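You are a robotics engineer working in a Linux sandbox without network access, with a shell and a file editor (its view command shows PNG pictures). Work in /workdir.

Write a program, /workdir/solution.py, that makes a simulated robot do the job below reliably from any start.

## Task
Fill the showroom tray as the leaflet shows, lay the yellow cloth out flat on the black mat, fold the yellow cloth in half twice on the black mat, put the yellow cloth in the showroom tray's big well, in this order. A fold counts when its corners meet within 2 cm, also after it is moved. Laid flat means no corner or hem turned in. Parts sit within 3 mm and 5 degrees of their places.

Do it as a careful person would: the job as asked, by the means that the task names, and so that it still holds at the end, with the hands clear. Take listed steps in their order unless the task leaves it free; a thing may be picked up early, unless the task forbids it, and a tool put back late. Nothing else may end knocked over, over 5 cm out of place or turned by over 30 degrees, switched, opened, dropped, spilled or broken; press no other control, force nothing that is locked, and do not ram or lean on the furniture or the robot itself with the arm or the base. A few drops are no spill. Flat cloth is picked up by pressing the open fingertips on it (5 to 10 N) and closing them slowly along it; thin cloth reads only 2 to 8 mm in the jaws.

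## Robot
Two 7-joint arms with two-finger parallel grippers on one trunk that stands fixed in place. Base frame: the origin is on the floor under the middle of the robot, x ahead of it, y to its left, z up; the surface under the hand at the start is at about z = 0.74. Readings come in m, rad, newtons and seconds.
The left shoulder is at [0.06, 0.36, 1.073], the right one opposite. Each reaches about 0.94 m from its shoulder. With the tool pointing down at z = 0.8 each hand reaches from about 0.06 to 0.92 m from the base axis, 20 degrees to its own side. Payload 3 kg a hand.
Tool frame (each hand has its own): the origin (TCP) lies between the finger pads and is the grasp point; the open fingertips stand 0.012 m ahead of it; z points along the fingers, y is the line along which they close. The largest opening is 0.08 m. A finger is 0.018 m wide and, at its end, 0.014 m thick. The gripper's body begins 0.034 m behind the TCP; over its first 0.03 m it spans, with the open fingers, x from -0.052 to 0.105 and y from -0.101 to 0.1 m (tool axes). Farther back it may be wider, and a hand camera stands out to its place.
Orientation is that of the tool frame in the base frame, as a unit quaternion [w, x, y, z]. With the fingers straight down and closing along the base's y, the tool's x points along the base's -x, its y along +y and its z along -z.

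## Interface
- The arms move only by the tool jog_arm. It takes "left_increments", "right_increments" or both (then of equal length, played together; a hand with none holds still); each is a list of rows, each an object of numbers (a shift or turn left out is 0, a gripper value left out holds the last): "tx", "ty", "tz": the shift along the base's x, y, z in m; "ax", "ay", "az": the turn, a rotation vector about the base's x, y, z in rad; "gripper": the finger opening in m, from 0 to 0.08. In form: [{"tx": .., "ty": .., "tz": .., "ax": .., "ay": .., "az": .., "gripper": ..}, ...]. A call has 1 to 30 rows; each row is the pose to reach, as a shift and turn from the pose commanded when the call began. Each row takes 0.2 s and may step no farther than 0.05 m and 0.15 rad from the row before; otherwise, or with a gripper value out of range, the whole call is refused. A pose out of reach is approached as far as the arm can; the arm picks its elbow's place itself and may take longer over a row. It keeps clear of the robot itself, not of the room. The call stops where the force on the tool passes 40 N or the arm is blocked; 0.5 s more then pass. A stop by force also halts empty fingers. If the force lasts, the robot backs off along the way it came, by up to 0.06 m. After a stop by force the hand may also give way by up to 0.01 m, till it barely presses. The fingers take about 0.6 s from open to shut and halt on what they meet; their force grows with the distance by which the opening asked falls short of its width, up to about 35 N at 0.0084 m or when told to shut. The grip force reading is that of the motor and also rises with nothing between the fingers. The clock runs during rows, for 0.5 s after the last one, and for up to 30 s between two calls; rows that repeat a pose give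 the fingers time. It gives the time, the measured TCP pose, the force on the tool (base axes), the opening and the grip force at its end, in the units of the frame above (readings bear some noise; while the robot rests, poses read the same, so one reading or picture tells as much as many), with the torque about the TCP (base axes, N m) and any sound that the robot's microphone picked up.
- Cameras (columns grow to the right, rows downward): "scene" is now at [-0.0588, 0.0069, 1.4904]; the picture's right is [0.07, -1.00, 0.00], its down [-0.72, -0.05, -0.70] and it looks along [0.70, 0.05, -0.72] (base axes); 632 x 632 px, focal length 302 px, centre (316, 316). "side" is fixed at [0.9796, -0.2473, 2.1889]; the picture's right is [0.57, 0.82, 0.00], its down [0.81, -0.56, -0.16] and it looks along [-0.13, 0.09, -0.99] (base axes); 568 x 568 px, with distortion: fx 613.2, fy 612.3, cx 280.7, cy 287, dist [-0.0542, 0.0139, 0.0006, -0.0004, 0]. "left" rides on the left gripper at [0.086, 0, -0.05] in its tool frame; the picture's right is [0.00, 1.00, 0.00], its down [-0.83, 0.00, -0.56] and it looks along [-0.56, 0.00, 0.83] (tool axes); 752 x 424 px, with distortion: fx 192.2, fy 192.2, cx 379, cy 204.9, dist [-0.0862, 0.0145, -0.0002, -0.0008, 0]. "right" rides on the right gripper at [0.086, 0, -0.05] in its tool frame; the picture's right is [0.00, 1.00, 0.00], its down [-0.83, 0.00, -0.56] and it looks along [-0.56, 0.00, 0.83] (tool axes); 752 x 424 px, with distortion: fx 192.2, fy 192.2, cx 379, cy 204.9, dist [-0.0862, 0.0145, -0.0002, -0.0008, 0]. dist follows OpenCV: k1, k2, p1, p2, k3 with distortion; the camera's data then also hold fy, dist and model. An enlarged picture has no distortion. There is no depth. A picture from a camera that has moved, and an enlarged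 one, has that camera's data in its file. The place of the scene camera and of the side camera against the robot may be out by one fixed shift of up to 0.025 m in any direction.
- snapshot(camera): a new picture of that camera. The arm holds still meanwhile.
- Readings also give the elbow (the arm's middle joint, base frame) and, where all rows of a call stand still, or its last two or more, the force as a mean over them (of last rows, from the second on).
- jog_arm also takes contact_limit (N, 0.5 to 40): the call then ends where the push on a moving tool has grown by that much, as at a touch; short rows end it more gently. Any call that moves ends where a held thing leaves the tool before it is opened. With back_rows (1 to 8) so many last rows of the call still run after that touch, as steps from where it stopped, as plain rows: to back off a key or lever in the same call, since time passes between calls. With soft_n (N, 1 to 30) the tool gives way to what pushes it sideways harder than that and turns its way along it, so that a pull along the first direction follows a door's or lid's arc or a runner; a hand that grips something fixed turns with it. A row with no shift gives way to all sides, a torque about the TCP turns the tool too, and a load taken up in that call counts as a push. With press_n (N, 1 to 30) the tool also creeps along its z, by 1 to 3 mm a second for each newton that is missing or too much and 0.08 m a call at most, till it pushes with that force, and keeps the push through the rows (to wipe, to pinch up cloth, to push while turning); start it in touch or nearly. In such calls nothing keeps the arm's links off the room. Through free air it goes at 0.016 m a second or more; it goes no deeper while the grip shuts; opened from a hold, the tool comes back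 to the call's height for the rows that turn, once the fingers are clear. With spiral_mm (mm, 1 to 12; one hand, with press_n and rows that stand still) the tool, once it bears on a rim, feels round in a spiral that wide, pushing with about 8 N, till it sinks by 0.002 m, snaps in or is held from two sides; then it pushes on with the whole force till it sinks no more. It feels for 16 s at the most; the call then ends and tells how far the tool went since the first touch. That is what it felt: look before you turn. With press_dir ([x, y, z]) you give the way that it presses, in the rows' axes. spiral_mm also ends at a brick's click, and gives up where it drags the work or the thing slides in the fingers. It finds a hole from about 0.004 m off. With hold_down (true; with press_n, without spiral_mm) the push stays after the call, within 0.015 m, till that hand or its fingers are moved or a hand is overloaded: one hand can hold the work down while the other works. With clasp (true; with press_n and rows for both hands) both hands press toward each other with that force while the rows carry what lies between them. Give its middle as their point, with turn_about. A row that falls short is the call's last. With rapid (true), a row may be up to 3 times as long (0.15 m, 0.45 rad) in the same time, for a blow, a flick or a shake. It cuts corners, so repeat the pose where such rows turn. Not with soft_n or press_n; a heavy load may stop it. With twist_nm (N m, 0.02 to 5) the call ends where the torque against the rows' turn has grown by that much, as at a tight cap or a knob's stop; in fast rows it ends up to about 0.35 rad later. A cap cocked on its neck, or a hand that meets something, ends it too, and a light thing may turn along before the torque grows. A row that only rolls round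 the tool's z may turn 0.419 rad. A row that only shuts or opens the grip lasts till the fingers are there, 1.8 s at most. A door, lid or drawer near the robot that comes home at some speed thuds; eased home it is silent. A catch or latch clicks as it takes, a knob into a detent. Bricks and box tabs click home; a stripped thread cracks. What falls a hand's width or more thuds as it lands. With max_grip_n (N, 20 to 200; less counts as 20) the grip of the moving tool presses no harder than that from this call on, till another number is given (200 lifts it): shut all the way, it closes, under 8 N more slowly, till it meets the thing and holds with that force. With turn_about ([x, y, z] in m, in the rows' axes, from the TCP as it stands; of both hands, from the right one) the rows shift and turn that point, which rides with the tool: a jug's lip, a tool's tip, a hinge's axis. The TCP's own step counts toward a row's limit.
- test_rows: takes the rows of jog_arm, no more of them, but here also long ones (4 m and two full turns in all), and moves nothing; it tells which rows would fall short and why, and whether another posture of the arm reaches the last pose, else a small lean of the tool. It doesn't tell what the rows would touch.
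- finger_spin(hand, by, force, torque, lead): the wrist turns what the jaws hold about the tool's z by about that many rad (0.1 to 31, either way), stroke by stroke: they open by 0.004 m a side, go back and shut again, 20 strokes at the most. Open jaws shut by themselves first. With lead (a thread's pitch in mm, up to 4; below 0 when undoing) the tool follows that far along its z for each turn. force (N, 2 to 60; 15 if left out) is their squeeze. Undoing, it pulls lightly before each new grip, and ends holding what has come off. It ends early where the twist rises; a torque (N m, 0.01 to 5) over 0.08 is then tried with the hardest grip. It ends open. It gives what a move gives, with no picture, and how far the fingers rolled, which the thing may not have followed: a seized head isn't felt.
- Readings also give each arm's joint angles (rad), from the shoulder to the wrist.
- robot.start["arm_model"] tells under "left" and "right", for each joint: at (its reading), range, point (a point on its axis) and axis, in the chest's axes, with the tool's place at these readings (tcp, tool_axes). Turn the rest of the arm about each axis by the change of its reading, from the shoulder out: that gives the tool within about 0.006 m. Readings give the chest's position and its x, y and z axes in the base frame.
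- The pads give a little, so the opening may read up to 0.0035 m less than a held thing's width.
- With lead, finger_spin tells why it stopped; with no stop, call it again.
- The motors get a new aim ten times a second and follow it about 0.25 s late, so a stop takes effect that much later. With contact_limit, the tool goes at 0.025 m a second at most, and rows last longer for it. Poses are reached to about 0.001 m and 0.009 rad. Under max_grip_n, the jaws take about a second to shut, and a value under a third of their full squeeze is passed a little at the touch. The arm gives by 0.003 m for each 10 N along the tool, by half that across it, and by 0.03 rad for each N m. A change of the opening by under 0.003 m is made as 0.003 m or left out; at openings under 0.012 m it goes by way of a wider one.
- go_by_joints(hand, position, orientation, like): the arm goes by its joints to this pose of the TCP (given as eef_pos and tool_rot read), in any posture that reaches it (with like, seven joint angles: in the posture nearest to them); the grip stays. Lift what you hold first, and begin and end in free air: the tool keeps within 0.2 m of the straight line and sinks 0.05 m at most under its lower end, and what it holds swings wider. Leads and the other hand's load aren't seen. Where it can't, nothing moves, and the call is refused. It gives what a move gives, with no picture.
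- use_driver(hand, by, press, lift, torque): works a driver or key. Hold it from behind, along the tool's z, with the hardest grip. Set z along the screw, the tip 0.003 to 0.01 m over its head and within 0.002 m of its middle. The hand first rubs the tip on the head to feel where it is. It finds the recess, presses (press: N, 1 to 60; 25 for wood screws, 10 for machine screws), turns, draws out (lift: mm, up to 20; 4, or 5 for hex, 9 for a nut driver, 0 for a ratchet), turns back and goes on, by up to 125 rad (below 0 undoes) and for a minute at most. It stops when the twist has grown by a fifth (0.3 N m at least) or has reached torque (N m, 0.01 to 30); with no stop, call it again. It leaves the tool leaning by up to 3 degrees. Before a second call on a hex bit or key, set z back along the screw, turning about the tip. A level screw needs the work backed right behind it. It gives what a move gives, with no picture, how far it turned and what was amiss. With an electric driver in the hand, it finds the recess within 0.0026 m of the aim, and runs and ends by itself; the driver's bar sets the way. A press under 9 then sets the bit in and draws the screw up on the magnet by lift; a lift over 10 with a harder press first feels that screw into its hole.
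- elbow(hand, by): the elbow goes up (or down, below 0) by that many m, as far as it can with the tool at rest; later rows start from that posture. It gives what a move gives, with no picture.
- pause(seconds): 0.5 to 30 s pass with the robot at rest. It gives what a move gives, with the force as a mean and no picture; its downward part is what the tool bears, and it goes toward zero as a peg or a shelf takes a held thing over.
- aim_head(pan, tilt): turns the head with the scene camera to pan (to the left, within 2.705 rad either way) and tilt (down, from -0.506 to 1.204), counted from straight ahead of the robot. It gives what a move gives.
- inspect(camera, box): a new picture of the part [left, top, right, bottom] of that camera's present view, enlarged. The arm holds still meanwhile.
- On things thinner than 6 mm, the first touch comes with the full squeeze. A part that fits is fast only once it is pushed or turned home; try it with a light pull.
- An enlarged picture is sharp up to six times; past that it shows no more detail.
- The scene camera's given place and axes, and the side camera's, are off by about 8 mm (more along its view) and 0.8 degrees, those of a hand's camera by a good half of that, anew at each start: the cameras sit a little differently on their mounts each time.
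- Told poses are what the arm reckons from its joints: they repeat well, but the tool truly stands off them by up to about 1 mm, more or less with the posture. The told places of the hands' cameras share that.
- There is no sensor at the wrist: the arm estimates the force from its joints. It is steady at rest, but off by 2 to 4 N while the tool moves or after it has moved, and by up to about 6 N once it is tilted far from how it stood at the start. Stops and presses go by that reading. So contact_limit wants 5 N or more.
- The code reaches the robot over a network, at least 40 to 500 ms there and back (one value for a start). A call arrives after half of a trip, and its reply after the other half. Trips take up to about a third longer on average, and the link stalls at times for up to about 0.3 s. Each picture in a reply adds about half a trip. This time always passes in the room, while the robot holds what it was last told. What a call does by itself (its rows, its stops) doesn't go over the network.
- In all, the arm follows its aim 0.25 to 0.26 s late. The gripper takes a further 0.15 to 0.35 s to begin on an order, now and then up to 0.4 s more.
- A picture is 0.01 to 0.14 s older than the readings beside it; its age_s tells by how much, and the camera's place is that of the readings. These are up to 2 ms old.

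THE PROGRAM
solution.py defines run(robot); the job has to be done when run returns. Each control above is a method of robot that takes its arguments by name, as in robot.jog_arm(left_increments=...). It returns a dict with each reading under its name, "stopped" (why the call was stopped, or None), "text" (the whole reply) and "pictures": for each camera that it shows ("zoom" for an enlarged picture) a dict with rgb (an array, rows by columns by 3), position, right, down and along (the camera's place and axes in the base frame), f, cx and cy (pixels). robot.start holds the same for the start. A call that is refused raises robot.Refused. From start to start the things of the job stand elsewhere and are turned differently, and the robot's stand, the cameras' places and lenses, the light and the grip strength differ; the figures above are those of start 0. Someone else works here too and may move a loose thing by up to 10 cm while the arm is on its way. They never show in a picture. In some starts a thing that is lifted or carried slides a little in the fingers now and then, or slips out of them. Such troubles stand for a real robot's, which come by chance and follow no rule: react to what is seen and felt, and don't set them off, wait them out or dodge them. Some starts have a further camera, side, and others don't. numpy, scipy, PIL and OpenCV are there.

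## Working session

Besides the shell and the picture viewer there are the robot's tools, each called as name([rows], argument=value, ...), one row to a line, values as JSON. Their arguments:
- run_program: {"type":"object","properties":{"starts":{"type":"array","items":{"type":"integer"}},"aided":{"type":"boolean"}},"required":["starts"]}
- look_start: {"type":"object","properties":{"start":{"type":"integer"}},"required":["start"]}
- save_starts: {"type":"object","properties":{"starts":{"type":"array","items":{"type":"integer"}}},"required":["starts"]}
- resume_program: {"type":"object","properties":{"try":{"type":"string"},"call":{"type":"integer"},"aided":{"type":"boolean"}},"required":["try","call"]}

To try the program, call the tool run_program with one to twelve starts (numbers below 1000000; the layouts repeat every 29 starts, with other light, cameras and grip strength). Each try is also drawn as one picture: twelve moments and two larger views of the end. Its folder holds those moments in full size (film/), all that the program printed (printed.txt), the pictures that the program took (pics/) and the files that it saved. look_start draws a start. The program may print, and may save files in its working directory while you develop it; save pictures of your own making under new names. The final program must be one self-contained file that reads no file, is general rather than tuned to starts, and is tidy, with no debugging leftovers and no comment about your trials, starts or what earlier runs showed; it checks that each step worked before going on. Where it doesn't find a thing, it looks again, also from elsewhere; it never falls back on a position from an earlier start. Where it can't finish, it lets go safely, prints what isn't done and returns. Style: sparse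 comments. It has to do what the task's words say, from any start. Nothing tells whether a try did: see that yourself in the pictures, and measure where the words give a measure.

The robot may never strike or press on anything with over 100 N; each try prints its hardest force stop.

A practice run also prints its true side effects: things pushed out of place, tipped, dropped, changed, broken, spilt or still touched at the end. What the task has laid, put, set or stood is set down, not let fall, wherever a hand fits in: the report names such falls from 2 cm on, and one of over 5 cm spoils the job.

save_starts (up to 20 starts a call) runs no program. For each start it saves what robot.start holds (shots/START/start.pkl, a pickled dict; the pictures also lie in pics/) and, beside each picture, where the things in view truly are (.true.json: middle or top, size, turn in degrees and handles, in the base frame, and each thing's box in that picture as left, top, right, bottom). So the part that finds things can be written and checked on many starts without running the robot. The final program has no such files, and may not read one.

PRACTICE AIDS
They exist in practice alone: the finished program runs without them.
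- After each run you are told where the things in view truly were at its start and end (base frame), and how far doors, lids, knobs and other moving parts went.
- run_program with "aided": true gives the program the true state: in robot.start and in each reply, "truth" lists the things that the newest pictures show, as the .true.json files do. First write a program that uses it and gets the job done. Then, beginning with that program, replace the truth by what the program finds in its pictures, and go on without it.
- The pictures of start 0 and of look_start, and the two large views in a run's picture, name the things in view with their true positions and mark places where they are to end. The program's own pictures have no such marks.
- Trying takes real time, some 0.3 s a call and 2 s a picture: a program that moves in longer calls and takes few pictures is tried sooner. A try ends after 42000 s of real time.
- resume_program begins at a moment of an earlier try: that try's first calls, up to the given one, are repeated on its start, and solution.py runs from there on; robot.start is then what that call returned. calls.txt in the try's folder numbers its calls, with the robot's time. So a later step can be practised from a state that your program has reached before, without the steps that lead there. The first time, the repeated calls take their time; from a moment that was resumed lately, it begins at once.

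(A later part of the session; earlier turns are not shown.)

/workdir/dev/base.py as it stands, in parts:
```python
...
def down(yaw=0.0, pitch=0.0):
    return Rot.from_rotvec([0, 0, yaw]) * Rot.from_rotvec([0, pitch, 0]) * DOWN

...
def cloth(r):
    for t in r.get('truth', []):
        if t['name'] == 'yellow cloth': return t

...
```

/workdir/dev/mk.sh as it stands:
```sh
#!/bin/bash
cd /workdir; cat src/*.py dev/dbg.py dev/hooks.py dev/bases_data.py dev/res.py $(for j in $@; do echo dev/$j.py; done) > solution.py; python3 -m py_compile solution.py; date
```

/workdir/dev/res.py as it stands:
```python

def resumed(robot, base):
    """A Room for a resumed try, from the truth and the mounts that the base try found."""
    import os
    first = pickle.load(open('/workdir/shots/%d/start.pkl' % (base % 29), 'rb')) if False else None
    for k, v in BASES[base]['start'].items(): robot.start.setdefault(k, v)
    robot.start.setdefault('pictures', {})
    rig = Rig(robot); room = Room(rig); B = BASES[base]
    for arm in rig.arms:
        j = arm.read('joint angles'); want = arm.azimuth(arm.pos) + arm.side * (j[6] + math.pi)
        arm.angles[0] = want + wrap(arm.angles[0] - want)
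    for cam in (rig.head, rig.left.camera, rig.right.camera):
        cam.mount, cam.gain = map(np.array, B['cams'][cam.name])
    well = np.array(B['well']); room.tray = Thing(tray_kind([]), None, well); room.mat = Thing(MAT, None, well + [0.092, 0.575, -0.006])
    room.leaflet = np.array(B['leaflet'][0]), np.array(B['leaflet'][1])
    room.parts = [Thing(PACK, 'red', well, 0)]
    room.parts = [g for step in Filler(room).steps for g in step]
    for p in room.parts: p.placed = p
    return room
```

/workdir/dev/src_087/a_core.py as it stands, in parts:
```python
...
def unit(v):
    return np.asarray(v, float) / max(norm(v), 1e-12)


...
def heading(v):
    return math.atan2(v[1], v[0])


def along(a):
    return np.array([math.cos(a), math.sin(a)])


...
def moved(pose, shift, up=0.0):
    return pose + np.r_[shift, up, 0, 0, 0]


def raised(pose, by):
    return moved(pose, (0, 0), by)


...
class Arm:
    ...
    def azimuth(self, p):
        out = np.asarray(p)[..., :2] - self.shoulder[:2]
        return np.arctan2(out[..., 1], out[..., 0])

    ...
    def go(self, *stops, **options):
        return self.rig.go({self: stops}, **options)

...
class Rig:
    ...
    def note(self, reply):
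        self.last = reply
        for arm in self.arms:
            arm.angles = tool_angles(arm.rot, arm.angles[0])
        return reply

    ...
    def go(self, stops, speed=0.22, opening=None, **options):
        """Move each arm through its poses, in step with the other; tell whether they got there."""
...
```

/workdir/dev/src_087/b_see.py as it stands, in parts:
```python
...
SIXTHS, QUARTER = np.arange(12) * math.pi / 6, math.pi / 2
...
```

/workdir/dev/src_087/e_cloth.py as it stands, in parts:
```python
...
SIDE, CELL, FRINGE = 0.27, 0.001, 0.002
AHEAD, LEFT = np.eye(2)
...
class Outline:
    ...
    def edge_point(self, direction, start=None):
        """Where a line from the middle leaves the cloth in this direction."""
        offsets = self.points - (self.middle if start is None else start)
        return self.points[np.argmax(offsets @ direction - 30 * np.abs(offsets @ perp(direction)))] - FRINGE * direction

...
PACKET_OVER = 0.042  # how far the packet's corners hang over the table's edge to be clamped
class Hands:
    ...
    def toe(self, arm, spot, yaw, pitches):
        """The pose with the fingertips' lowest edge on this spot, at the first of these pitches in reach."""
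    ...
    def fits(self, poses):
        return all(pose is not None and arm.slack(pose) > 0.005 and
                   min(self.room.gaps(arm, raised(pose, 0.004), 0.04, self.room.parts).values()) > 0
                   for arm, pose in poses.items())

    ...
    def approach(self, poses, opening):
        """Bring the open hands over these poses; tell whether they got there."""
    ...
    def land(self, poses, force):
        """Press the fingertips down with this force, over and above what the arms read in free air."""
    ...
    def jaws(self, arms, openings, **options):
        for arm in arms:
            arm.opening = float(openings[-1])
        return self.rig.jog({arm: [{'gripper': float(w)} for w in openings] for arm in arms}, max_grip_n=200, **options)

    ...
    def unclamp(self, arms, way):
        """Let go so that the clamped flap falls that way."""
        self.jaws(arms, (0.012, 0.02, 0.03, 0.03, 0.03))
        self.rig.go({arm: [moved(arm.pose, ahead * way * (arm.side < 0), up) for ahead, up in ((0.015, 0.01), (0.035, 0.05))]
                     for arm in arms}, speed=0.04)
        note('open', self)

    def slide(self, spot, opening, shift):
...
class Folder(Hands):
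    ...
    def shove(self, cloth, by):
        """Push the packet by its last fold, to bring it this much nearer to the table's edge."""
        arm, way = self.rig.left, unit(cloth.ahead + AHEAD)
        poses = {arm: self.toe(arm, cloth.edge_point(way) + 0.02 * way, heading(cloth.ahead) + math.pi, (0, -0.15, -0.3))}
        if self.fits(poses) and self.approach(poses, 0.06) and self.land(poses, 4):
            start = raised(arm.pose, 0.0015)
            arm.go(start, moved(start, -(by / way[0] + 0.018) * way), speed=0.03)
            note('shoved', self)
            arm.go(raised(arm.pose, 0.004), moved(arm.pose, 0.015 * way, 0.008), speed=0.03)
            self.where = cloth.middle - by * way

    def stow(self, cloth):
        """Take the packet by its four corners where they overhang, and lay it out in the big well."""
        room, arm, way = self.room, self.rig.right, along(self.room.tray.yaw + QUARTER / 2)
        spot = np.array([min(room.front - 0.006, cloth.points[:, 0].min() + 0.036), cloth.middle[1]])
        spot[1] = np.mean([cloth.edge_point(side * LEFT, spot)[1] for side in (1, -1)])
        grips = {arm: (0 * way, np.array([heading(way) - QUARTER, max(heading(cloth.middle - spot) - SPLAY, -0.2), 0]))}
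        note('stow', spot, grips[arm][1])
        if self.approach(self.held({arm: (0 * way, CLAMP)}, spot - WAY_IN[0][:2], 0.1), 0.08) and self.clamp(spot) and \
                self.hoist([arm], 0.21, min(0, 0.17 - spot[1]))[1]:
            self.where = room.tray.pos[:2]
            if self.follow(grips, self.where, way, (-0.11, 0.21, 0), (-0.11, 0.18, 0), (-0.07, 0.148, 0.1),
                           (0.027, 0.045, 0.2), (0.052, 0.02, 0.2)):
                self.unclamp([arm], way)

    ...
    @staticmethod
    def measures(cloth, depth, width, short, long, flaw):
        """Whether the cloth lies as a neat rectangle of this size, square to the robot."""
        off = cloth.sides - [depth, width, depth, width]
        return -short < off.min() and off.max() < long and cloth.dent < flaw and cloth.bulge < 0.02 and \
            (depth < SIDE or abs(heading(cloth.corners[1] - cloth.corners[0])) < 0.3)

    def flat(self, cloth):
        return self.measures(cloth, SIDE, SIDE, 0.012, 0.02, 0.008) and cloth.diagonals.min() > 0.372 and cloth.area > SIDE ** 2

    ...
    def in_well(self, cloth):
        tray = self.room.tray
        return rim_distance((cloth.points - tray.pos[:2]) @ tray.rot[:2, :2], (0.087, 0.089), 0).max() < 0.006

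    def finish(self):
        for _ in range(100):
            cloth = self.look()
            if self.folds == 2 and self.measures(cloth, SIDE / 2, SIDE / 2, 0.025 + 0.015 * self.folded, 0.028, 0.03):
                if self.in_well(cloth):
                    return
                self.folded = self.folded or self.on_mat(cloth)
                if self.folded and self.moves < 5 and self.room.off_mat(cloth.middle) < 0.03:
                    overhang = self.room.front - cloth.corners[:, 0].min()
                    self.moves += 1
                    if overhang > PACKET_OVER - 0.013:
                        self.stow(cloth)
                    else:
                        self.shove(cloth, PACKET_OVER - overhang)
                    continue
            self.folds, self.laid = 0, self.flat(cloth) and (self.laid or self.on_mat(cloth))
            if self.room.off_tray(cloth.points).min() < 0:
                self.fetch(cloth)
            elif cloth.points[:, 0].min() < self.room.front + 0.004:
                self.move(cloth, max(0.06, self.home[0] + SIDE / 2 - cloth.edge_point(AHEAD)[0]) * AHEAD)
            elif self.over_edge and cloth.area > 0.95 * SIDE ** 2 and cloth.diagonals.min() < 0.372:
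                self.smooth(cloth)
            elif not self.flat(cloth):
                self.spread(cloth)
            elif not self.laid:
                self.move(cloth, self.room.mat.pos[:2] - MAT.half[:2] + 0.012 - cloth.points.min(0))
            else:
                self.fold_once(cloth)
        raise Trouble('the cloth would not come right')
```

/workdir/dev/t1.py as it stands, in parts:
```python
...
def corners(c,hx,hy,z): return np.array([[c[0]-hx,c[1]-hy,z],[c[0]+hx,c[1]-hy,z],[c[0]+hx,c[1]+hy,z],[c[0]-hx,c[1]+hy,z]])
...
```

View /workdir/tmp/m1.png

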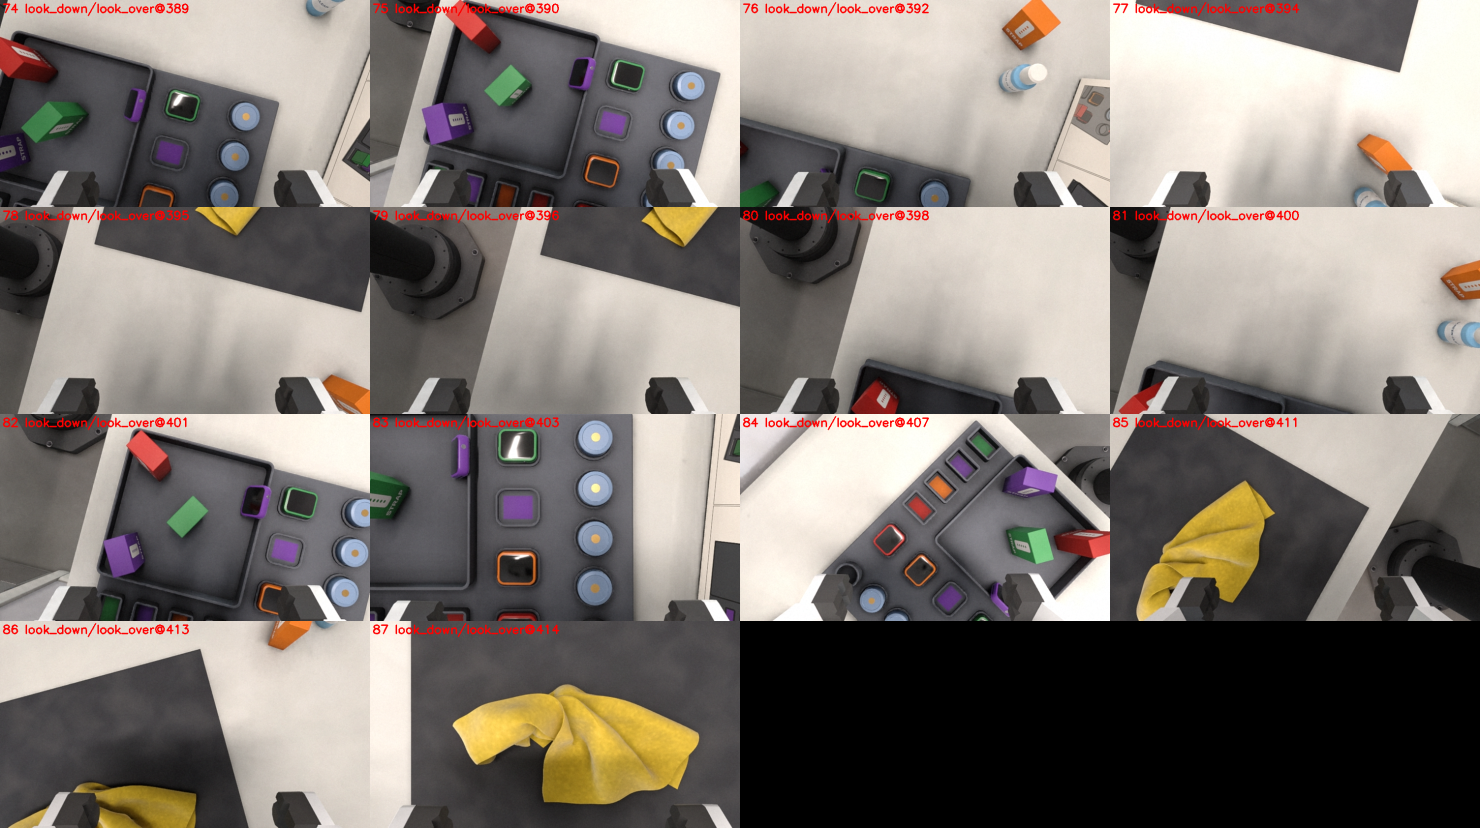

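```bash
cd /workdir && sed -n 1,385p src/b_see.py
```

```text
# ---------------------------------------------------------------- colours

# hue, hue tolerance, and the saturations over which a pixel comes to count
COLOURS = {'red': (0, 11, 0.2, 0.5), 'orange': (25, 12, 0.2, 0.55), 'yellow': (51, 15, 0.14, 0.42),
           'green': (130, 35, 0.14, 0.42), 'purple': (272, 24, 0.18, 0.45),
           'blue': (216, 33, 0.03, 0.14), 'sky': (203, 33, 0.03, 0.14)}


def ramp(v, low, high):
    return np.clip((v - low) / (high - low), 0, 1)


def balance(view):
    """Take the camera's colour cast from the bright, nearly grey parts of a wide picture."""
    rgb = cv2.blur(view.rgb, (5, 5))[::3, ::3].reshape(-1, 3).astype(float)
    top = rgb.max(1)
    grey = rgb[(np.ptp(rgb, axis=1) < 0.22 * top) & (top < 250)]
    grey = grey[grey.sum(1) >= np.percentile(grey.sum(1), 60)]
    view.camera.gain = 1 / np.median(grey / grey.mean(1, keepdims=True), axis=0)


def tint(view, colour):
    """How plainly each pixel shows that colour, from 0 to 1."""
    if 'hsv' not in view.tints:
        rgb = cv2.GaussianBlur(view.rgb.astype(np.float32), (0, 0), 0.6) * (view.camera.gain / 255)
        view.tints['hsv'] = cv2.split(cv2.cvtColor(rgb.astype(np.float32), cv2.COLOR_RGB2HSV))
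    if colour not in view.tints:
        h, s, v = view.tints['hsv']
        if colour == 'dark':
            plain = -0.6 * np.log(v + 0.03)
        else:
            hue, spread, low, high = COLOURS[colour]
            near = ramp(np.abs(wrap(h - hue, 360)), 1.3 * spread, 0.7 * spread)
            pale = colour in ('blue', 'sky')
            plain = ramp(near * s * v, low, high) if pale else near * ramp(s, low, high) * ramp(v, 0.07, 0.16)
        view.tints[colour] = plain.astype(np.float32)
    return view.tints[colour]


def sample(image, pixels):
    pixels = np.asarray(pixels, np.float32)
    flat = pixels.reshape(-1, pixels.shape[-2], 2)
    values = cv2.remap(image, flat[..., 0], flat[..., 1], cv2.INTER_LINEAR, borderMode=cv2.BORDER_REPLICATE)
    return values.reshape(pixels.shape[:-1] + image.shape[2:])


# ---------------------------------------------------------------- shapes

def outline(hx, hy, radius):
    turns = np.linspace(0, math.pi / 2, 9 if radius else 1)
    return np.array([np.array([hx - radius, hy - radius]) * sign + radius * along(t + k * math.pi / 2)
                     for k, sign in enumerate(((1, 1), (-1, 1), (-1, -1), (1, -1))) for t in turns])


def solid(hx, hy, radius, levels, centre=(0, 0)):
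    """Corner points of a convex solid, from its outline and (height, inset) pairs."""
    return np.array([at(p + centre, z) for z, inset in levels
                     for p in outline(hx - inset, hy - inset, max(radius - inset, 0))])


def rim_distance(xy, half, radius):
    """Signed distance from a rounded rectangle about the origin."""
    q = np.abs(xy) - (np.asarray(half)[:2] - radius)
    return np.linalg.norm(np.maximum(q, 0), axis=-1) + np.minimum(q.max(-1), 0) - radius


def skin(half, radius):
    """Points over the surface of an upright prism."""
    loop = outline(half[0], half[1], radius)
    loop = np.r_[loop, loop[:1]]
    run = np.r_[0, np.cumsum(np.linalg.norm(np.diff(loop, axis=0), axis=1))]
    steps = np.r_[np.arange(0, run[-1], 0.005), run[:-1] if not radius else []]
    rim = np.stack([np.interp(steps, run, loop[:, k]) for k in range(2)], -1)
    levels = np.linspace(-half[2], half[2], 2 + int(half[2] / 0.008))
    return np.array([at(p, z) for z in levels for p in rim] + [at(p, half[2]) for p in np.r_[rim[::3] / 2, [[0, 0]]]])


class Kind:
    """Its edges are outlines of coloured areas: (corner points, colour, side of the colour, what covers them)."""

    def __init__(self, name, half, radius, bodies, edges):
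        self.name, self.half, self.radius = name, np.array(half), radius
        self.bodies, self.edges = bodies, edges
        self.round, self.tall = radius == half[0], half[2] > 0.01
        self.rim = min(0.8 * half[2], 0.014)
        self.skin = skin(half, radius)


def disc(radius, levels):
    return solid(radius, radius, radius, levels)


PACK_BODY = solid(0.019, 0.011, 0.0018, [(-0.032, 0.001), (-0.031, 0), (0.031, 0), (0.032, 0.001)])
WATCH_BODY = solid(0.0159, 0.0189, 0.0075, [(-0.0055, 0.0005), (-0.005, 0), (0.004, 0), (0.0055, 0.001)])
WATCH_FACE = solid(0.0139, 0.0169, 0.0055, [(0.0055, 0)])
CHARGER_BODY = disc(0.0168, [(-0.0065, 0.0005), (-0.006, 0), (0.006, 0), (0.0065, 0.0005)])
CHARGER_DOT = disc(0.0044, [(0.0065, 0)])
BOTTLE_FOOT = disc(0.0139, [(-0.04, 0.001), (-0.039, 0), (-0.026, 0)])
BOTTLE_LABEL = disc(0.0142, [(-0.026, 0), (0.003, 0)])
BOTTLE_SHOULDER = disc(0.0139, [(0.003, 0), (0.012, 0), (0.015, 0.002), (0.018, 0.006)])
BOTTLE_CAP = disc(0.0095, [(0.018, 0), (0.038, 0), (0.04, 0.002)])

PACK = Kind('strap pack', (0.019, 0.011, 0.032), 0, [PACK_BODY], [(PACK_BODY, None, 1, [])])
WATCH = Kind('watch head', (0.016, 0.019, 0.0055), 0.0075, [WATCH_BODY],
             [(WATCH_BODY, None, 1, []), (WATCH_FACE, None, -1, [])])
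CHARGER = Kind('charger', (0.017, 0.017, 0.0065), 0.017, [CHARGER_BODY],
               [(CHARGER_BODY, None, 1, []), (CHARGER_DOT, None, -1, [])])
BOTTLE = Kind('bottle', (0.014, 0.014, 0.04), 0.014, [np.r_[BOTTLE_FOOT, BOTTLE_SHOULDER], BOTTLE_CAP],
              [(BOTTLE_FOOT, None, 1, [BOTTLE_LABEL, BOTTLE_SHOULDER]), (BOTTLE_SHOULDER, None, 1, [BOTTLE_CAP])])

SIXTHS, QUARTER = np.arange(12) * math.pi / 6, math.pi / 2
# how a tall part may rest: its tip, its yaws, and where along it the colour is seen
POSTURES = {PACK: [(tip, SIXTHS[:6], 0) for tip in ((0, 0, 0), (QUARTER, 0, 0), (0, QUARTER, 0))],
            BOTTLE: [((0, 0, 0), [0], 0)] + [((QUARTER, 0, 0), SIXTHS, z) for z in (-0.012, 0.004, -0.026)]}
LEANS = {PACK: [(tip, SIXTHS, 0) for tip in ((0.7, 0, 0), (0, 0.7, 0))], BOTTLE: [((0.8, 0, 0), SIXTHS, -0.012)]}

# The tray's frame has its origin on the floor of the big well, with the rings ahead.
ORDER = ('red', 'orange', 'purple', 'green')
POCKETS = {colour: np.array([0.132, -0.133 + 0.062 * k]) for k, colour in enumerate(ORDER)}
SLOTS = {colour: np.array([0.068 - 0.044 * k, -0.1355]) for k, colour in enumerate(ORDER)}
RINGS = [np.array([0.21, 0.06 - 0.05 * k]) for k in range(5)]
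TRAY_FLOOR, PLATE_MIDDLE, PLATE_HALF = 0.008, np.array([0.0815, -0.04]), (0.1685, 0.128)
FLOORS = {colour: (solid(0.015, 0.012, 0, [(0, 0)], POCKETS[colour]), colour, 1, []) for colour in ORDER}
SLOT_WALLS = [solid(*half, 0, [(0, 0), (0.014, 0)], side * np.array(middle)) for side in (-1, 1)
              for half, middle in (((0.0015, 0.023), (0.0135, 0)), ((0.015, 0.0015), (0, 0.0215)))]
LABELS = {colour: (solid(0.0092, 0.016, 0, [(0, 0)], slot), colour, 1, SLOT_WALLS + at(slot, 0))
          for colour, slot in SLOTS.items()}
PLATE = (solid(*PLATE_HALF, 0, [(-TRAY_FLOOR, 0), (0, 0)], PLATE_MIDDLE), 'dark', 1,
         [solid(0.092, 0.094, 0, [(-TRAY_FLOOR, 0), (0.022, 0)])])
MAT = Kind('mat', (0.18, 0.18, 0), 0, [], [(solid(0.18, 0.18, 0, [(0, 0)]), 'dark', 1, [])])


def tray_kind(edges):
    return Kind('tray', (*PLATE_HALF, 0), 0, [], list(edges))


class Thing:
    def __init__(self, kind, colour, pos, yaw=0.0):
        self.kind, self.colour = kind, colour
        self.pos, self.rot = np.array(pos, float), rot_z(yaw)
        self.support = self.sunk = 0.0
        self.placed = self.button_known = False

    def __str__(self):
        return f'{self.colour} {self.kind.name}' if self.colour in ORDER else self.kind.name

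    @property
    def yaw(self):
        return heading(self.rot[:, 0])

    @property
    def fallen(self):
        return self.rot[2, 2] < 0.98

    @property
    def lowest(self):
        return self.world(self.kind.bodies[0])[:, 2].min()

    def rest(self, rot, floor):
        """Turn the thing and put it on a floor of this height."""
        self.rot = rot
        self.pos[2] += floor - self.lowest
        return self

    def world(self, points):
        return self.pos + np.asarray(points) @ self.rot.T


def finger(opening, side):
    inner = opening / 2
    return np.array([[x * half, side * (inner + y), z] for x in (-1, 1) for z, half, near, far in
                     ((TIP, 0.009, 0, 0.014), (-0.008, 0.0105, 0, 0.018), (-0.034, 0.0105, 0.004, 0.028))
                     for y in (near, far)])


PALM = cube([-0.009, 0, -0.08], [0.043, 0.101, 0.046])
LENS = cube([0.068, 0, -0.06], [0.037, 0.028, 0.026])


def paint(mask, view, points, grow=0):
    hull = cv2.convexHull(np.clip(view.project(points), -4000, 4000).round().astype(np.int32))
    cv2.fillConvexPoly(mask, hull, 1)
    if grow:
        cv2.polylines(mask, [hull], True, 1, 2 * grow)


def hand_mask(view):
    """The pixels that the grippers hide."""
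    if 'hands' not in view.tints:
        mask = np.zeros(view.rgb.shape[:2], np.uint8)
        for name, (pos, rot, width) in view.hands.items():
            if name == view.camera.name:
                pieces = [cube([-0.012, 0, -0.058], [0.04, 0.101, 0.026])]
            else:
                pieces = [PALM, LENS, cube([0, 0, -0.22], [0.07, 0.07, 0.12])]
            for piece in pieces + [finger(width, 1), finger(width, -1)]:
                points = pos + piece @ rot.T
                depth = (points - view.eye) @ view.pose()[1][:, 2]
                if depth.min() > 0:
                    paint(mask, view, points, math.ceil(0.0008 * view.focal[0] / max(depth.mean(), 0.06)))
        view.tints['hands'] = mask
    return view.tints['hands']


def hidden_mask(view, thing, others):
    mask = hand_mask(view).copy()
    far = norm((thing.pos - view.eye)[:2])
    for other in others:
        if other is not thing and (norm((other.pos - view.eye)[:2]) < far or other.pos[2] > thing.pos[2] + 0.015):
            for body in other.kind.bodies:
                paint(mask, view, other.world(body), 2)
    return mask


# ---------------------------------------------------------------- fitting shapes to pictures

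def find_edges(view, thing, others, reach):
    """Points on the thing's outlines, their normals, and how many pixels off the picture shows them."""
    hidden, found = hidden_mask(view, thing, others), []
    for corners, colour, sense, covers in thing.kind.edges:
        mask = hidden.copy()
        for cover in covers:
            paint(mask, view, thing.world(cover), 1)
        points = thing.world(corners)
        depth = (points.mean(0) - view.eye) @ view.pose()[1][:, 2]
        pixels = view.project(points)
        if depth < 0.03 or not view.sees(pixels).any():
            continue
        scale = view.focal[0] / depth
        hull = cv2.convexHull(pixels.astype(np.float32), returnPoints=False)[:, 0]
        loop = np.r_[hull, hull[0]]
        sides = np.diff(pixels[loop], axis=0)
        run = np.r_[0, np.cumsum(np.linalg.norm(sides, axis=1))]
        steps = np.arange(0.5, run[-1], max(2.0, 0.002 * scale))
        side = np.searchsorted(run, steps) - 1
        points = np.stack([np.interp(steps, run, points[loop, k]) for k in range(3)], -1)
        normals = np.c_[sides[side, 1], -sides[side, 0]] / np.diff(run)[side, None]
        pixels = view.project(points)
        spots = np.clip(pixels.round().astype(int), 0, view.size - 1)
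        open_ = view.sees(pixels, 3) & (mask[spots[:, 1], spots[:, 0]] == 0) & (points[:, 2] > thing.sunk)
        if not open_.any():
            continue
        points, normals, pixels = points[open_], normals[open_], pixels[open_]
        span, flank = math.ceil(max(reach * scale, 2.5)), int(np.clip(0.0007 * scale, 2, 5))
        offsets = np.arange(-span - flank, span + flank + 1)
        lines = sample(tint(view, colour or thing.colour), pixels[:, None] + offsets[:, None] * normals[:, None])
        weights = np.r_[np.linspace(0.6, 1, flank), 0, -np.linspace(1, 0.6, flank)]
        drop = sense * ndimage.correlate1d(lines, weights / weights[:flank].sum(), axis=1)[:, flank:-flank]
        best = np.argmax(drop * (1 - 0.4 * np.linspace(-1, 1, 2 * span + 1) ** 2), axis=1)
        inner, rows = np.clip(best, 1, 2 * span - 1), np.arange(len(best))
        a, b, c = drop[rows, inner - 1], drop[rows, inner], drop[rows, inner + 1]
        miss = inner - span + np.clip(0.5 * (a - c) / np.minimum(a - 2 * b + c, -1e-6), -1, 1)
        found.append((points, normals, miss, ramp(b, 0.12, 0.35) * (best == inner), np.full(len(miss), scale)))
    return [np.concatenate(column) for column in zip(*found)]


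ON_TABLE = np.array([0.02, 0.02, 3e-5, 1e-4, 1e-4, 0.3])
UPRIGHT = np.array([0.02, 0.02, 0.01, 1e-4, 1e-4, 0.3])
LOOSE = np.array([0.02, 0.02, 0.015, 0.3, 0.3, 0.3])
FIXED = np.full(6, 1e-4)


def fit(things, views, others=(), play=ON_TABLE, frame=np.eye(3), cameras=(), reaches=(0.005, 0.003, 0.002, 0.001)):
    """Move the things, and the mounts of these cameras, till their outlines match the pictures."""
    spreads = [play * [1, 1, 1, 1, 1, 1e-3 if t.kind.round and not t.fallen else 1] for t in things]
    spreads += [[0.005] * 3 + [0.01] * 3 if camera.arm else [0.015] * 3 + [0.02] * 3 for camera in cameras]
    spread = np.concatenate(spreads)
    state = np.r_[np.zeros(6 * len(things)), *(camera.mount for camera in cameras)]
    for reach in reaches:
        normal, pull = np.diag(spread ** -2.0), -state / spread ** 2
        for k, thing in enumerate(things):
            seen = agreed = 0.0
            for view in views:
                edges = find_edges(view, thing, others, reach)
                if not edges:
                    continue
                points, normals, miss, weight, scale = edges
                here = view.project(points)
                slope = np.stack([((view.project(points + 1e-4 * axis) - here) * normals).sum(1) / 1e-4
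                                  for axis in np.eye(3)], -1)
                rows = np.zeros((len(miss), len(state)))
                rows[:, 6 * k:6 * k + 6] = np.c_[slope @ frame, np.cross(points - thing.pos, slope) @ frame]
                if view.camera in cameras:
                    j, (eye, axes) = len(things) + cameras.index(view.camera), view.pose()
                    rows[:, 6 * j:6 * j + 6] = -np.c_[slope @ axes, np.cross(points - eye, slope) @ axes]
                sigma = 0.7 + 0.0003 * scale
                seen += len(miss)
                agreed += (weight * (np.abs(miss) < 1.5 * sigma)).sum()
                weight = weight / (1 + (miss / np.maximum(0.6 * reach * scale, sigma)) ** 2) / sigma ** 2
                weight *= min(1, 16 / len(miss))
                normal += rows.T @ (rows * weight[:, None])
                pull += rows.T @ (miss * weight)
            thing.support = agreed / (seen + 15)
        step = np.linalg.solve(normal, pull)
        state += step
        for thing, change in zip(things, step.reshape(-1, 6)):
            thing.pos = thing.pos + frame @ change[:3]
            thing.rot = rot_vec(frame @ change[3:]) @ thing.rot
        for camera, mount in zip(cameras, state.reshape(-1, 6)[len(things):]):
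            camera.mount = mount.copy()
            for view in views:
                view.tints.pop('hands', None)


def find_tray(view, table, kind):
    """The tray, from the row of four coloured pockets."""
    spots = {}
    for colour in ORDER:
        count, _, stats, centres = cv2.connectedComponentsWithStats((tint(view, colour) > 0.5).astype(np.uint8))
        centres = centres[1:][stats[1:, cv2.CC_STAT_AREA] >= 12]
        if not len(centres):
            return None
        spots[colour] = view.on_plane(centres, table + TRAY_FLOOR)[:, :2]
    trays = []
    for red, green in itertools.product(spots['red'], spots['green']):
        between = [np.linalg.norm(spots[ORDER[k]] - (red + (green - red) * k / 3), axis=1).min() for k in (1, 2)]
        if abs(norm(green - red) - 0.186) < 0.02 and max(between) < 0.008:
            yaw = heading(green - red) - math.pi / 2
            origin = at((red + green) / 2, table + TRAY_FLOOR) - rot_z(yaw) @ at((POCKETS['red'] + POCKETS['green']) / 2, 0)
            trays.append(Thing(kind, None, origin, yaw))
            fit(trays[-1:], [view], play=UPRIGHT, reaches=(0.008, 0.005, 0.003, 0.002, 0.001))
    return max((tray for tray in trays if tray.support > 0.5), key=lambda tray: tray.support, default=None)


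def mesh(low, high, cell):
    return np.stack(np.meshgrid(*(np.arange(a, b, cell) for a, b in zip(low, high)), indexing='ij'), -1)


def find_mat(views, tray, table):
    """The dark square beside the tray."""
    cell = 0.005
    grid = mesh(tray.pos[:2] + [-0.3, 0.1], tray.pos[:2] + [0.5, 1.0], cell)
    plan = sample(tint(views[0], 'dark'), views[0].project(np.dstack([grid, np.full(grid.shape[:2], table)])))
    gap = rim_distance(np.stack(np.mgrid[-42:43, -42:43], -1) * cell @ tray.rot[:2, :2], MAT.half, 0)
    inside, around = (gap < 0) & (gap > -0.025), (gap > 0) & (gap < 0.025)
    score = cv2.filter2D(plan, -1, inside / inside.sum() - around / around.sum())
    mat = Thing(MAT, None, at(grid[np.unravel_index(np.argmax(score), score.shape)], table + 0.002), tray.yaw)
    fit([mat], views, reaches=(0.015, 0.01, 0.006, 0.004, 0.003))
    return mat if mat.support > 0.4 else None


def postures(choices, middle):
    rots = [(rot_z(yaw) @ rot_vec(tip), z) for tip, turns, z in choices for yaw in turns]
    return [(middle - z * rot[:2, 2], rot) for rot, z in rots]


def best_fit(guesses, views, others, play=ON_TABLE, frame=np.eye(3)):
    for thing in guesses:
        reaches = (0.014, 0.009, 0.005, 0.003, 0.002, 0.001)[2 * (not thing.kind.tall):]
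        fit([thing], views, others, play, frame, reaches=reaches)
        if thing.support > 0.72:
            break
    return max(guesses, key=lambda thing: thing.support)


def find_parts(kind, colour, views, floor, box, others=(), count=1):
    """The best supported upright things of that kind and colour within the box (low and high corner)."""
    cell = 0.0015
    grid = mesh(box[0] - 0.03, box[1] + 0.03, cell)
    heights = {PACK: (0.006, 0.03, 0.058), BOTTLE: (0.006, 0.05)}.get(kind, (2 * kind.half[2] - 0.001,))
    total, seen = np.zeros(grid.shape[:2]), np.zeros(grid.shape[:2])
    for view, height in itertools.product(views, heights):
        pixels = view.project(np.dstack([grid, floor(grid) + height]))
        shown = view.sees(pixels) & (sample(hand_mask(view), pixels) == 0)
        total += sample(tint(view, colour), pixels) * shown
        seen += shown
    plan = (total / np.maximum(seen, len(heights))).astype(np.float32)
    offsets = (np.stack(np.mgrid[-22:23, -22:23], -1) * cell)
    yaws = [0.0] if kind.round else np.arange(0, math.pi, math.pi / 18)
    scores = []
    for yaw in yaws:
        gap = rim_distance(offsets @ rot_z(yaw)[:2, :2], kind.half, kind.radius)
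        inside = (gap < 0) & (gap > (-0.003 if kind is WATCH else -1))
        around = (gap > 0.002) & (gap < 0.007) | (gap < -0.005) & ~inside
        scores.append(cv2.filter2D(plan, -1, inside / inside.sum() - (0.5 if kind.tall else 1) * around / around.sum()))
    score = np.max(scores, axis=0)
    score[(grid < box[0]).any(-1) | (grid > box[1]).any(-1)] = 0
    for other in others:
        score[np.linalg.norm(grid - other.pos[:2], axis=-1) < 0.02] = 0
    found = []
    for _ in range(count + 2):
        peak = np.unravel_index(np.argmax(score), score.shape)
        if score[peak] < 0.08:
```

```bash
cd /workdir && sed -n 385,464p src/b_see.py; grep -h 'carry failed.*\(watch\|charger\|pack\|bottle\)' runs/*/log.txt -H | cut -c6-110 | awk -F'stopped' '{print $1}' | tr '\n' ';'; echo; grep -l 'TRAY FILLED\|MOVE' runs/*/log.txt | wc -l
```

```text
        if score[peak] < 0.08:
            break
        near = np.linalg.norm(grid - grid[peak], axis=-1)
        guesses = [(grid[peak], rot_z(yaws[np.argmax([s[peak] for s in scores])]))]
        middle = np.average(grid, axis=(0, 1), weights=plan ** 2 * (near < 0.06))
        guesses += postures(POSTURES.get(kind, []), middle)
        thing = best_fit([Thing(kind, colour, at(xy, 0)).rest(rot, floor(xy)) for xy, rot in guesses], views, others)
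        thing.rest(thing.rot, floor(thing.pos[:2]))
        if kind.tall and thing.support < 0.65 and (plan * (near < 0.06)).sum() * cell ** 2 > 0.0005:
            guesses = [(thing.pos, thing.rot)] + guesses + postures(LEANS[kind], middle)
            leaning = best_fit([Thing(kind, colour, at(xy, 0)).rest(rot, floor(xy[:2]) + 0.01) for xy, rot in guesses],
                               views, others, LOOSE)
            if leaning.support > thing.support + 0.12 and leaning.lowest > floor(leaning.pos[:2]) - 0.012:
                thing = leaning
        score[near < 0.02] = 0
        if thing.support > 0.4 and all(norm(thing.pos - t.pos) > 0.02 for t in found):
            found.append(thing)
        if sum(t.support > 0.65 for t in found) >= count:
            break
    return sorted(found, key=lambda t: -t.support)[:count]


def label_up(views, pack):
    """Turn a fallen pack's frame so that its z points to the end with the white strip."""
    strip, vote = lattice((-0.004, 0.004), [0.011], np.linspace(0.014, 0.024, 6)), 0.0
    for view, face in itertools.product(views, (-1, 1)):
        pixels = view.project(pack.world([strip * [1, face, end] for end in (1, -1)]))
        facing = face * unit(view.eye - pack.pos) @ pack.rot[:, 1]
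        if facing > 0.15 and view.sees(pixels).all() and not sample(hand_mask(view), pixels).any():
            vote += facing * np.diff(sample(tint(view, pack.colour), pixels).mean(1))[0]
    if vote + 0.01 * pack.rot[2, 2] < 0:
        pack.rot = pack.rot @ rot_vec([math.pi, 0, 0])


def calibrate(camera, views, parts, floor):
    """Find a camera's mount error from parts whose places are known."""
    packs = [part for part in parts if part.kind is PACK]
    shifts = [pack.pos - seen.pos for pack in packs for seen in
              find_parts(PACK, pack.colour, views[:1], floor, (pack.pos[:2] - 0.06, pack.pos[:2] + 0.06))]
    if shifts:
        camera.mount[:3] += np.median(shifts, axis=0) @ views[0].told_rot
    copies = [copy.copy(part) for part in parts]
    for used in (views[:1], views):
        fit(copies, used, copies, play=FIXED, cameras=[camera], reaches=(0.01, 0.007, 0.005, 0.003, 0.002, 0.001))
    return np.percentile([part.support for part in copies], 75) > 0.5


def button_side(view, watch, others):
    """+1 if the watch head's button is on its +x side, -1 if opposite, 0 if this view doesn't tell."""
    side = 1 if (view.eye - watch.pos) @ watch.rot[:, 0] > 0 else -1
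    spot = np.array([[0, y, z] for y in (-0.001, 0, 0.001) for z in (-0.0012, -0.0004, 0.0004)])
    pixels = view.project(watch.world([(spot + [0.016, y, 0]) * [side, side, 1] for y in (0.007, -0.007, -0.001)]))
    if not view.sees(pixels, 2).all() or sample(hidden_mask(view, watch, others), pixels).any():
        return 0
    button, *plain = sample(tint(view, watch.colour), pixels).mean(1)
    if min(plain) < 0.4:
        return 0
    return side if button < 0.5 * min(plain) else -side if button > 0.8 * min(plain) else 0


def find_leaflet(views, tray, table):
    """A point on the leaning leaflet behind the tray and its normal, from where two views agree."""
    greys = [cv2.GaussianBlur(view.rgb.mean(-1).astype(np.float32), (0, 0), 0.008 * view.focal[0]) for view in views]
    across, up = np.meshgrid(np.linspace(-0.1, 0.16, 50), np.linspace(0.02, 0.2, 30))

    def plane(p):
        return at(tray.world([p[0], 0, 0]), table), rot_z(tray.yaw + p[1]) @ rot_vec([0, p[2], 0])

    def discord(p):
        foot, axes = plane(p)
        pixels = [view.project(foot + across[..., None] * axes[:, 1] + up[..., None] * axes[:, 2]) for view in views]
        shown = np.all([view.sees(px) & (sample(hand_mask(view), px) == 0) for view, px in zip(views, pixels)], axis=0)
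        if shown.sum() < 400:
            return 0.0
        return -np.corrcoef([sample(grey, px)[shown] for grey, px in zip(greys, pixels)])[0, 1]

    guess = min(itertools.product(np.arange(0.26, 0.42, 0.01), np.arange(-0.24, 0.25, 0.06), (0.35, 0.5)), key=discord)
    best = optimize.minimize(discord, guess, method='Nelder-Mead')
    foot, axes = plane(best.x)
    return (foot, -axes[:, 0]) if best.fun < -0.8 else None
018_start65/log.txt:140   carry failed red strap pack 0.0312 ;018_start68/log.txt:174   carry failed orange strap pack 0.0192 ;019_start73/log.txt:255   carry failed orange watch head 0.0 ;019_start89/log.txt:330   carry failed red strap pack 0.0313 ;045_start100/log.txt:251   carry failed bottle 0.0 ;045_start102/log.txt:314   carry failed red watch head 0.0146 ;045_start103/log.txt:362   carry failed purple watch head 0.0261 ;045_start105/log.txt:312   carry failed orange watch head 0.0143 ;048_start116/log.txt:509   carry failed bottle 0.0182 None;048_start117/log.txt:202   carry failed charger 0.004 ;048_start117/log.txt:371   carry failed orange strap pack 0.0056 ;048_start117/log.txt:524   carry failed green strap pack 0.0 ;048_start117/log.txt:915   carry failed purple strap pack 0.0079 ;048_start117/log.txt:1005   carry failed purple strap pack 0.0139 ;048_start122/log.txt:145   carry failed charger 0.0 ;048_start122/log.txt:215   carry failed charger 0.0224 ;048_start126/log.txt:155   carry failed charger 0.007 ;048_start139/log.txt:223   carry failed charger 0.0 ;048_start139/log.txt:479   carry failed orange strap pack 0.0 ;081_start146/log.txt:195   carry failed charger 0.0216 ;082_start155/log.txt:150   carry failed orange strap pack 0.0205 ;082_start155/log.txt:493   carry failed purple watch head 0.0264 ;082_start156/log.txt:144   carry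 failed charger 0.0267 ;088_start162/log.txt:384   carry failed purple watch head 0.0273 ;
48
```

```bash
cd /workdir && python3 - <<'EOF'
from dev.ed import sub
sub('src/e_cloth.py',
('''        """Let go so that the clamped flap falls that way."""
        self.jaws(arms, (0.012, 0.02, 0.03, 0.03, 0.03))
        self.rig.go({arm: [moved(arm.pose, ahead * way * (arm.side < 0), up) for ahead, up in ((0.015, 0.01), (0.035, 0.05))]
                     for arm in arms}, speed=0.04)
        note('open', self)
''', '''        """Let go so that the clamped flap falls that way, and pat it down."""
        right = self.rig.right
        flap = moved(right.pose, 0.018 * way, -0.004)
        self.jaws(arms, (0.012, 0.02, 0.03, 0.03, 0.03))
        self.rig.go({arm: [moved(arm.pose, ahead * way * (arm is right), up) for ahead, up in ((0.015, 0.01), (0.035, 0.05))]
                     for arm in arms}, speed=0.04)
        note('open', self)
        self.rig.go({arm: [raised(flap, 0.04) if arm is right else moved(arm.pose, 0.04 * LEFT)] for arm in arms}, speed=0.04, opening=0)
        self.land({right: flap}, 4)
        self.rig.go({right: [raised(flap, 0.05)]}, speed=0.05)
        self.jaws(arms, [0.08])
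'''),
('''        """Push the packet by its last fold, to bring it this much nearer to the table's edge."""
        arm, way = self.rig.left, unit(cloth.ahead + AHEAD)
        poses = {arm: self.toe(arm, cloth.edge_point(way) + 0.02 * way, heading(cloth.ahead) + math.pi, (0, -0.15, -0.3))}
        if self.fits(poses) and self.approach(poses, 0.06) and self.land(poses, 4):
            start = raised(arm.pose, 0.0015)
            arm.go(start, moved(start, -(by / way[0] + 0.018) * way), speed=0.03)
            note('shoved', self)
            arm.go(raised(arm.pose, 0.004), moved(arm.pose, 0.015 * way, 0.008), speed=0.03)
''', '''        """Push the packet this much nearer to the table's edge; the fingers lean over its fold, so that it can't buckle."""
        arm, way = self.rig.left, unit(cloth.ahead + AHEAD)
        spot = cloth.edge_point(way) + 0.03 * way
        poses = {arm: self.toe(arm, spot, max(heading(cloth.ahead), arm.azimuth(spot) - 0.25), [0.65])}
        if self.fits(poses) and self.approach(poses, 0.07) and self.land(poses, 4):
            start = raised(arm.pose, 0.0015)
            arm.go(start, moved(start, -(by / way[0] + 0.04) * way), speed=0.03)
            note('shoved', self)
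            arm.go(raised(arm.pose, 0.004), moved(arm.pose, 0.03 * way, 0.008), speed=0.03)
'''),
("along(self.room.tray.yaw + QUARTER / 2)\n", "along(self.room.tray.yaw + 0.87)\n"),
("spot[1] = np.mean([cloth.edge_point(side * LEFT, spot)[1] for side in (1, -1)])", "spot[1] = cloth.edge_point(-LEFT, spot + 0.006 * AHEAD)[1] + 0.031"),
("(0.087, 0.089), 0).max() < 0.006", "(0.087, 0.089), 0).max() < 0.01"),
('''            if self.folds == 2 and self.measures(cloth, SIDE / 2, SIDE / 2, 0.025 + 0.015 * self.folded, 0.028, 0.03):''',
 '''            if self.folds == 2 and self.measures(cloth, SIDE / 2, 0.02 + 0.015 * self.folded, 0.018, 0.008, 0.016):'''),
("if overhang > PACKET_OVER - 0.013:", "if overhang > PACKET_OVER / 2 and cloth.middle[0] < self.room.front + 0.062:"),
("self.shove(cloth, PACKET_OVER - overhang)", "self.shove(cloth, min(PACKET_OVER - overhang, cloth.middle[0] - self.room.front - 0.04))"),
('''    def measures(cloth, depth, width, short, long, flaw):
        """Whether the cloth lies as a neat rectangle of this size, square to the robot."""
        off = cloth.sides - [depth, width, depth, width]
        return -short < off.min() and off.max() < long and cloth.dent < flaw and cloth.bulge < 0.02 and \\
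            (depth < SIDE or abs(heading(cloth.corners[1] - cloth.corners[0])) < 0.3)
''', '''    def measures(cloth, side, short, long, dent, bulge):
        """Whether the cloth lies as a neat square of this size."""
        return side - short < cloth.sides.min() and cloth.sides.max() < side + long and cloth.dent < dent and cloth.bulge < bulge
'''),
("return self.measures(cloth, SIDE, SIDE, 0.012, 0.02, 0.008) and cloth.diagonals.min() > 0.372 and cloth.area > SIDE ** 2",
 "return self.measures(cloth, SIDE, 0.012, 0.02, 0.008, 0.02) and cloth.diagonals.min() > 0.372 and \\\n            cloth.area > SIDE ** 2 and abs(heading(cloth.ahead)) < 0.3"))
EOF
grep -h 'LOOK f0 \(9\|10\)' runs/088_*/log.txt | cut -c1-150; grep -n -A12 '^1[56].. LOOK f0 102' runs/088_start157/log.txt | cut -c1-170 | grep -v asked | head -40
```

```text
689 LOOK f0 104% at [698 201] sides [269 270 269 268] diag [377 384] dent 3 bulge 9 | open 0.97 gaps [268 269 269 269 384 376] top 0.751
1286 LOOK f0 105% at [695 207] sides [273 270 266 270] diag [379 384] dent 1 bulge 11 | open 0.97 gaps [268 259 265 268 372 378] top 0.756
1781 LOOK f0 102% at [695 205] sides [265 275 244 267] diag [365 377] dent 5 bulge 22 | open 0.95 gaps [261 267 237 248 369 346] top 0.756
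1802 LOOK f0 102% at [697 148] sides [264 274 255 269] diag [374 376] dent 5 bulge 12 | open 0.95 gaps [260 270 255 272 370 378] top 0.756
1848 LOOK f0 92% at [701  31] sides [233 275 226 273] diag [362 353] dent 5 bulge 22 | open 0.89 gaps [207 266 202 259 344 321] top 0.763
1912 LOOK f0 105% at [697 210] sides [275 272 256 269] diag [383 375] dent 5 bulge 18 | open 0.97 gaps [272 267 246 253 378 354] top 0.756
616 LOOK f0 103% at [698 216] sides [267 268 275 268] diag [393 369] dent 2 bulge 6 | open 0.96 gaps [272 266 265 266 391 365] top 0.75
663 LOOK f0 92% at [701  37] sides [238 274 251 267] diag [355 374] dent 4 bulge 7 | open 0.87 gaps [219 266 216 267 356 333] top 0.751
725 LOOK f0 105% at [697 201] sides [274 268 270 265] diag [375 387] dent 0 bulge 7 | open 0.98 gaps [271 268 271 265 387 374] top 0.749
744 LOOK f0 105% at [704 216] sides [270 273 267 271] diag [375 389] dent 0 bulge 10 | open 0.97 gaps [269 268 268 270 387 373] top 0.749
1311 LOOK f0 102% at [698 205] sides [258 261 263 266] diag [371 370] dent 1 bulge 17 | open 0.95 gaps [251 252 265 248 366 351] top 0.76
1356 LOOK f0 92% at [700  33] sides [230 273 246 270] diag [356 366] dent 5 bulge 14 | open 0.86 gaps [253 206 268 215 344 325] top 0.759
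1468 LOOK f0 104% at [700 199] sides [267 274 268 264] diag [378 381] dent 0 bulge 10 | open 0.97 gaps [264 269 272 263 380 375] top 0.754
1485 LOOK f0 105% at [714 221] sides [265 275 267 270] diag [378 384] dent 1 bulge 9 | open 0.97 gaps [270 264 271 261 379 374] top 0.754
574 LOOK f0 92% at [696  39] sides [221 271 273 270] diag [358 373] dent 22 bulge 8 | open 0.88 gaps [271 225 269 274 374 360] top 0.764
636 LOOK f0 103% at [699 151] sides [274 270 272 264] diag [379 384] dent 1 bulge 6 | open 0.98 gaps [267 272 271 271 385 379] top 0.75
654 LOOK f0 104% at [701 165] sides [267 274 270 272] diag [380 386] dent 1 bulge 5 | open 0.97 gaps [272 268 272 270 386 380] top 0.75
935 LOOK f0 103% at [701 303] sides [276 267 270 265] diag [378 385] dent 1 bulge 7 | open 0.96 gaps [270 269 275 266 385 379] top 0.749
961 LOOK f0 103% at [676 306] sides [274 267 270 265] diag [378 383] dent 3 bulge 7 | open 0.98 gaps [273 269 273 267 386 380] top 0.75
1390 LOOK f0 102% at [698 306] sides [269 265 275 265] diag [381 378] dent 2 bulge 7 | open 0.96 gaps [266 269 267 273 380 380] top 0.749
1417 LOOK f0 102% at [675 308] sides [267 264 273 264] diag [378 377] dent 1 bulge 10 | open 0.96 gaps [264 270 269 273 381 380] top 0.749
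614 LOOK f0 103% at [702 111] sides [268 265 277 267] diag [384 378] dent 1 bulge 7 | open 0.97 gaps [271 268 269 262 381 375] top 0.756
958 LOOK f0 99% at [689 204] sides [273 214 255 270] diag [335 377] dent 4 bulge 44 | open 0.92 gaps [267 271 209 241 375 316] top 0.773
981 LOOK f0 99% at [688 149] sides [268 214 250 270] diag [332 374] dent 1 bulge 43 | open 0.92 gaps [271 273 210 238 377 315] top 0.773
1025 LOOK f0 101% at [697 154] sides [269 259 261 271] diag [381 369] dent 3 bulge 7 | open 0.95 gaps [272 273 260 257 370 381] top 0.757
1106 LOOK f0 105% at [698 209] sides [276 266 273 271] diag [385 383] dent 2 bulge 8 | open 0.97 gaps [269 275 265 271 380 383] top 0.757
856 LOOK f0 95% at [700  31] sides [244 272 267 267] diag [376 366] dent 14 bulge 6 | open 0.88 gaps [262 259 217 266 342 366] top 0.756
924 LOOK f0 105% at [700 155] sides [278 269 271 269] diag [380 389] dent 5 bulge 7 | open 0.98 gaps [269 259 272 266 380 374] top 0.756
```

```bash
cd /workdir && dev/mk.sh m_cloth u4
```

```text
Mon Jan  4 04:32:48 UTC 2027
```

resume_program(try="082_start150", call=359, aided=true)

```text
start 150: the program ran to its end; ended at 1019 s after 95 calls; force stops 0; side effects: none; picture: runs/094_start150/film.png
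truly, at the start (base frame, m): small cleaner bottle middle [0.69, 0.039, 0.78], turned -2.0 degrees; round watch charger middle [0.572, -0.066, 0.746], turned 121.0 degrees; green watch head middle [0.74, -0.127, 0.745], turned -86.0 degrees; green strap pack middle [0.686, -0.083, 0.772], turned 87.0 degrees; round watch charger middle [0.682, -0.016, 0.746], turned 125.0 degrees; purple watch head middle [0.629, -0.125, 0.745], turned 177.0 degrees; purple strap pack middle [0.841, 0.002, 0.772], turned -88.0 degrees; round watch charger middle [0.62, 0.021, 0.746], turned -17.0 degrees; orange watch head middle [0.558, -0.137, 0.745], turned -86.0 degrees; orange strap pack middle [0.775, -0.001, 0.772], turned 31.0 degrees; round watch charger middle [0.559, 0.064, 0.746], turned -28.0 degrees; red watch head middle [0.876, -0.127, 0.745], turned 87.0 degrees; red strap pack middle [0.812, -0.113, 0.772], turned 106.0 degrees; yellow cloth middle [0.713, 0.288, 0.758], its own corners [[0.732, 0.367, 0.743], [0.719, 0.275, 0.743], [0.65, 0.158, 0.743], [0.661, 0.35, 0.755]], 30% lying open; black mat top [0.73, 0.29, 0.742], turned -90.0 degrees; showroom tray's big well top [0.638, -0.285, 0.748], turned -90.0 degrees
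truly, at the end (base frame, m): small cleaner bottle middle [0.848, -0.424, 0.788], turned -2.0 degrees; round watch charger middle [0.849, -0.225, 0.754], turned 122.0 degrees; green watch head middle [0.77, -0.232, 0.753], turned -90.0 degrees; green strap pack middle [0.574, -0.42, 0.78], turned 90.0 degrees; round watch charger middle [0.848, -0.375, 0.754], turned 125.0 degrees; purple watch head middle [0.769, -0.294, 0.753], turned -90.0 degrees; purple strap pack middle [0.618, -0.42, 0.78], turned -90.0 degrees; round watch charger middle [0.848, -0.325, 0.754], turned -32.0 degrees; orange watch head middle [0.77, -0.355, 0.753], turned -90.0 degrees; orange strap pack middle [0.663, -0.42, 0.78], turned 90.0 degrees; round watch charger middle [0.848, -0.275, 0.754], turned -28.0 degrees; red watch head middle [0.77, -0.418, 0.753], turned -90.0 degrees; red strap pack middle [0.705, -0.42, 0.78], turned 90.0 degrees; yellow cloth middle [0.648, -0.278, 0.751], its own corners [[0.696, -0.198, 0.749], [0.678, -0.243, 0.772], [0.685, -0.214, 0.765], [0.697, -0.199, 0.754]], 26% lying open; black mat top [0.73, 0.29, 0.742], turned -90.0 degrees; showroom tray's big well top [0.638, -0.285, 0.748], turned -90.0 degrees
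done
```

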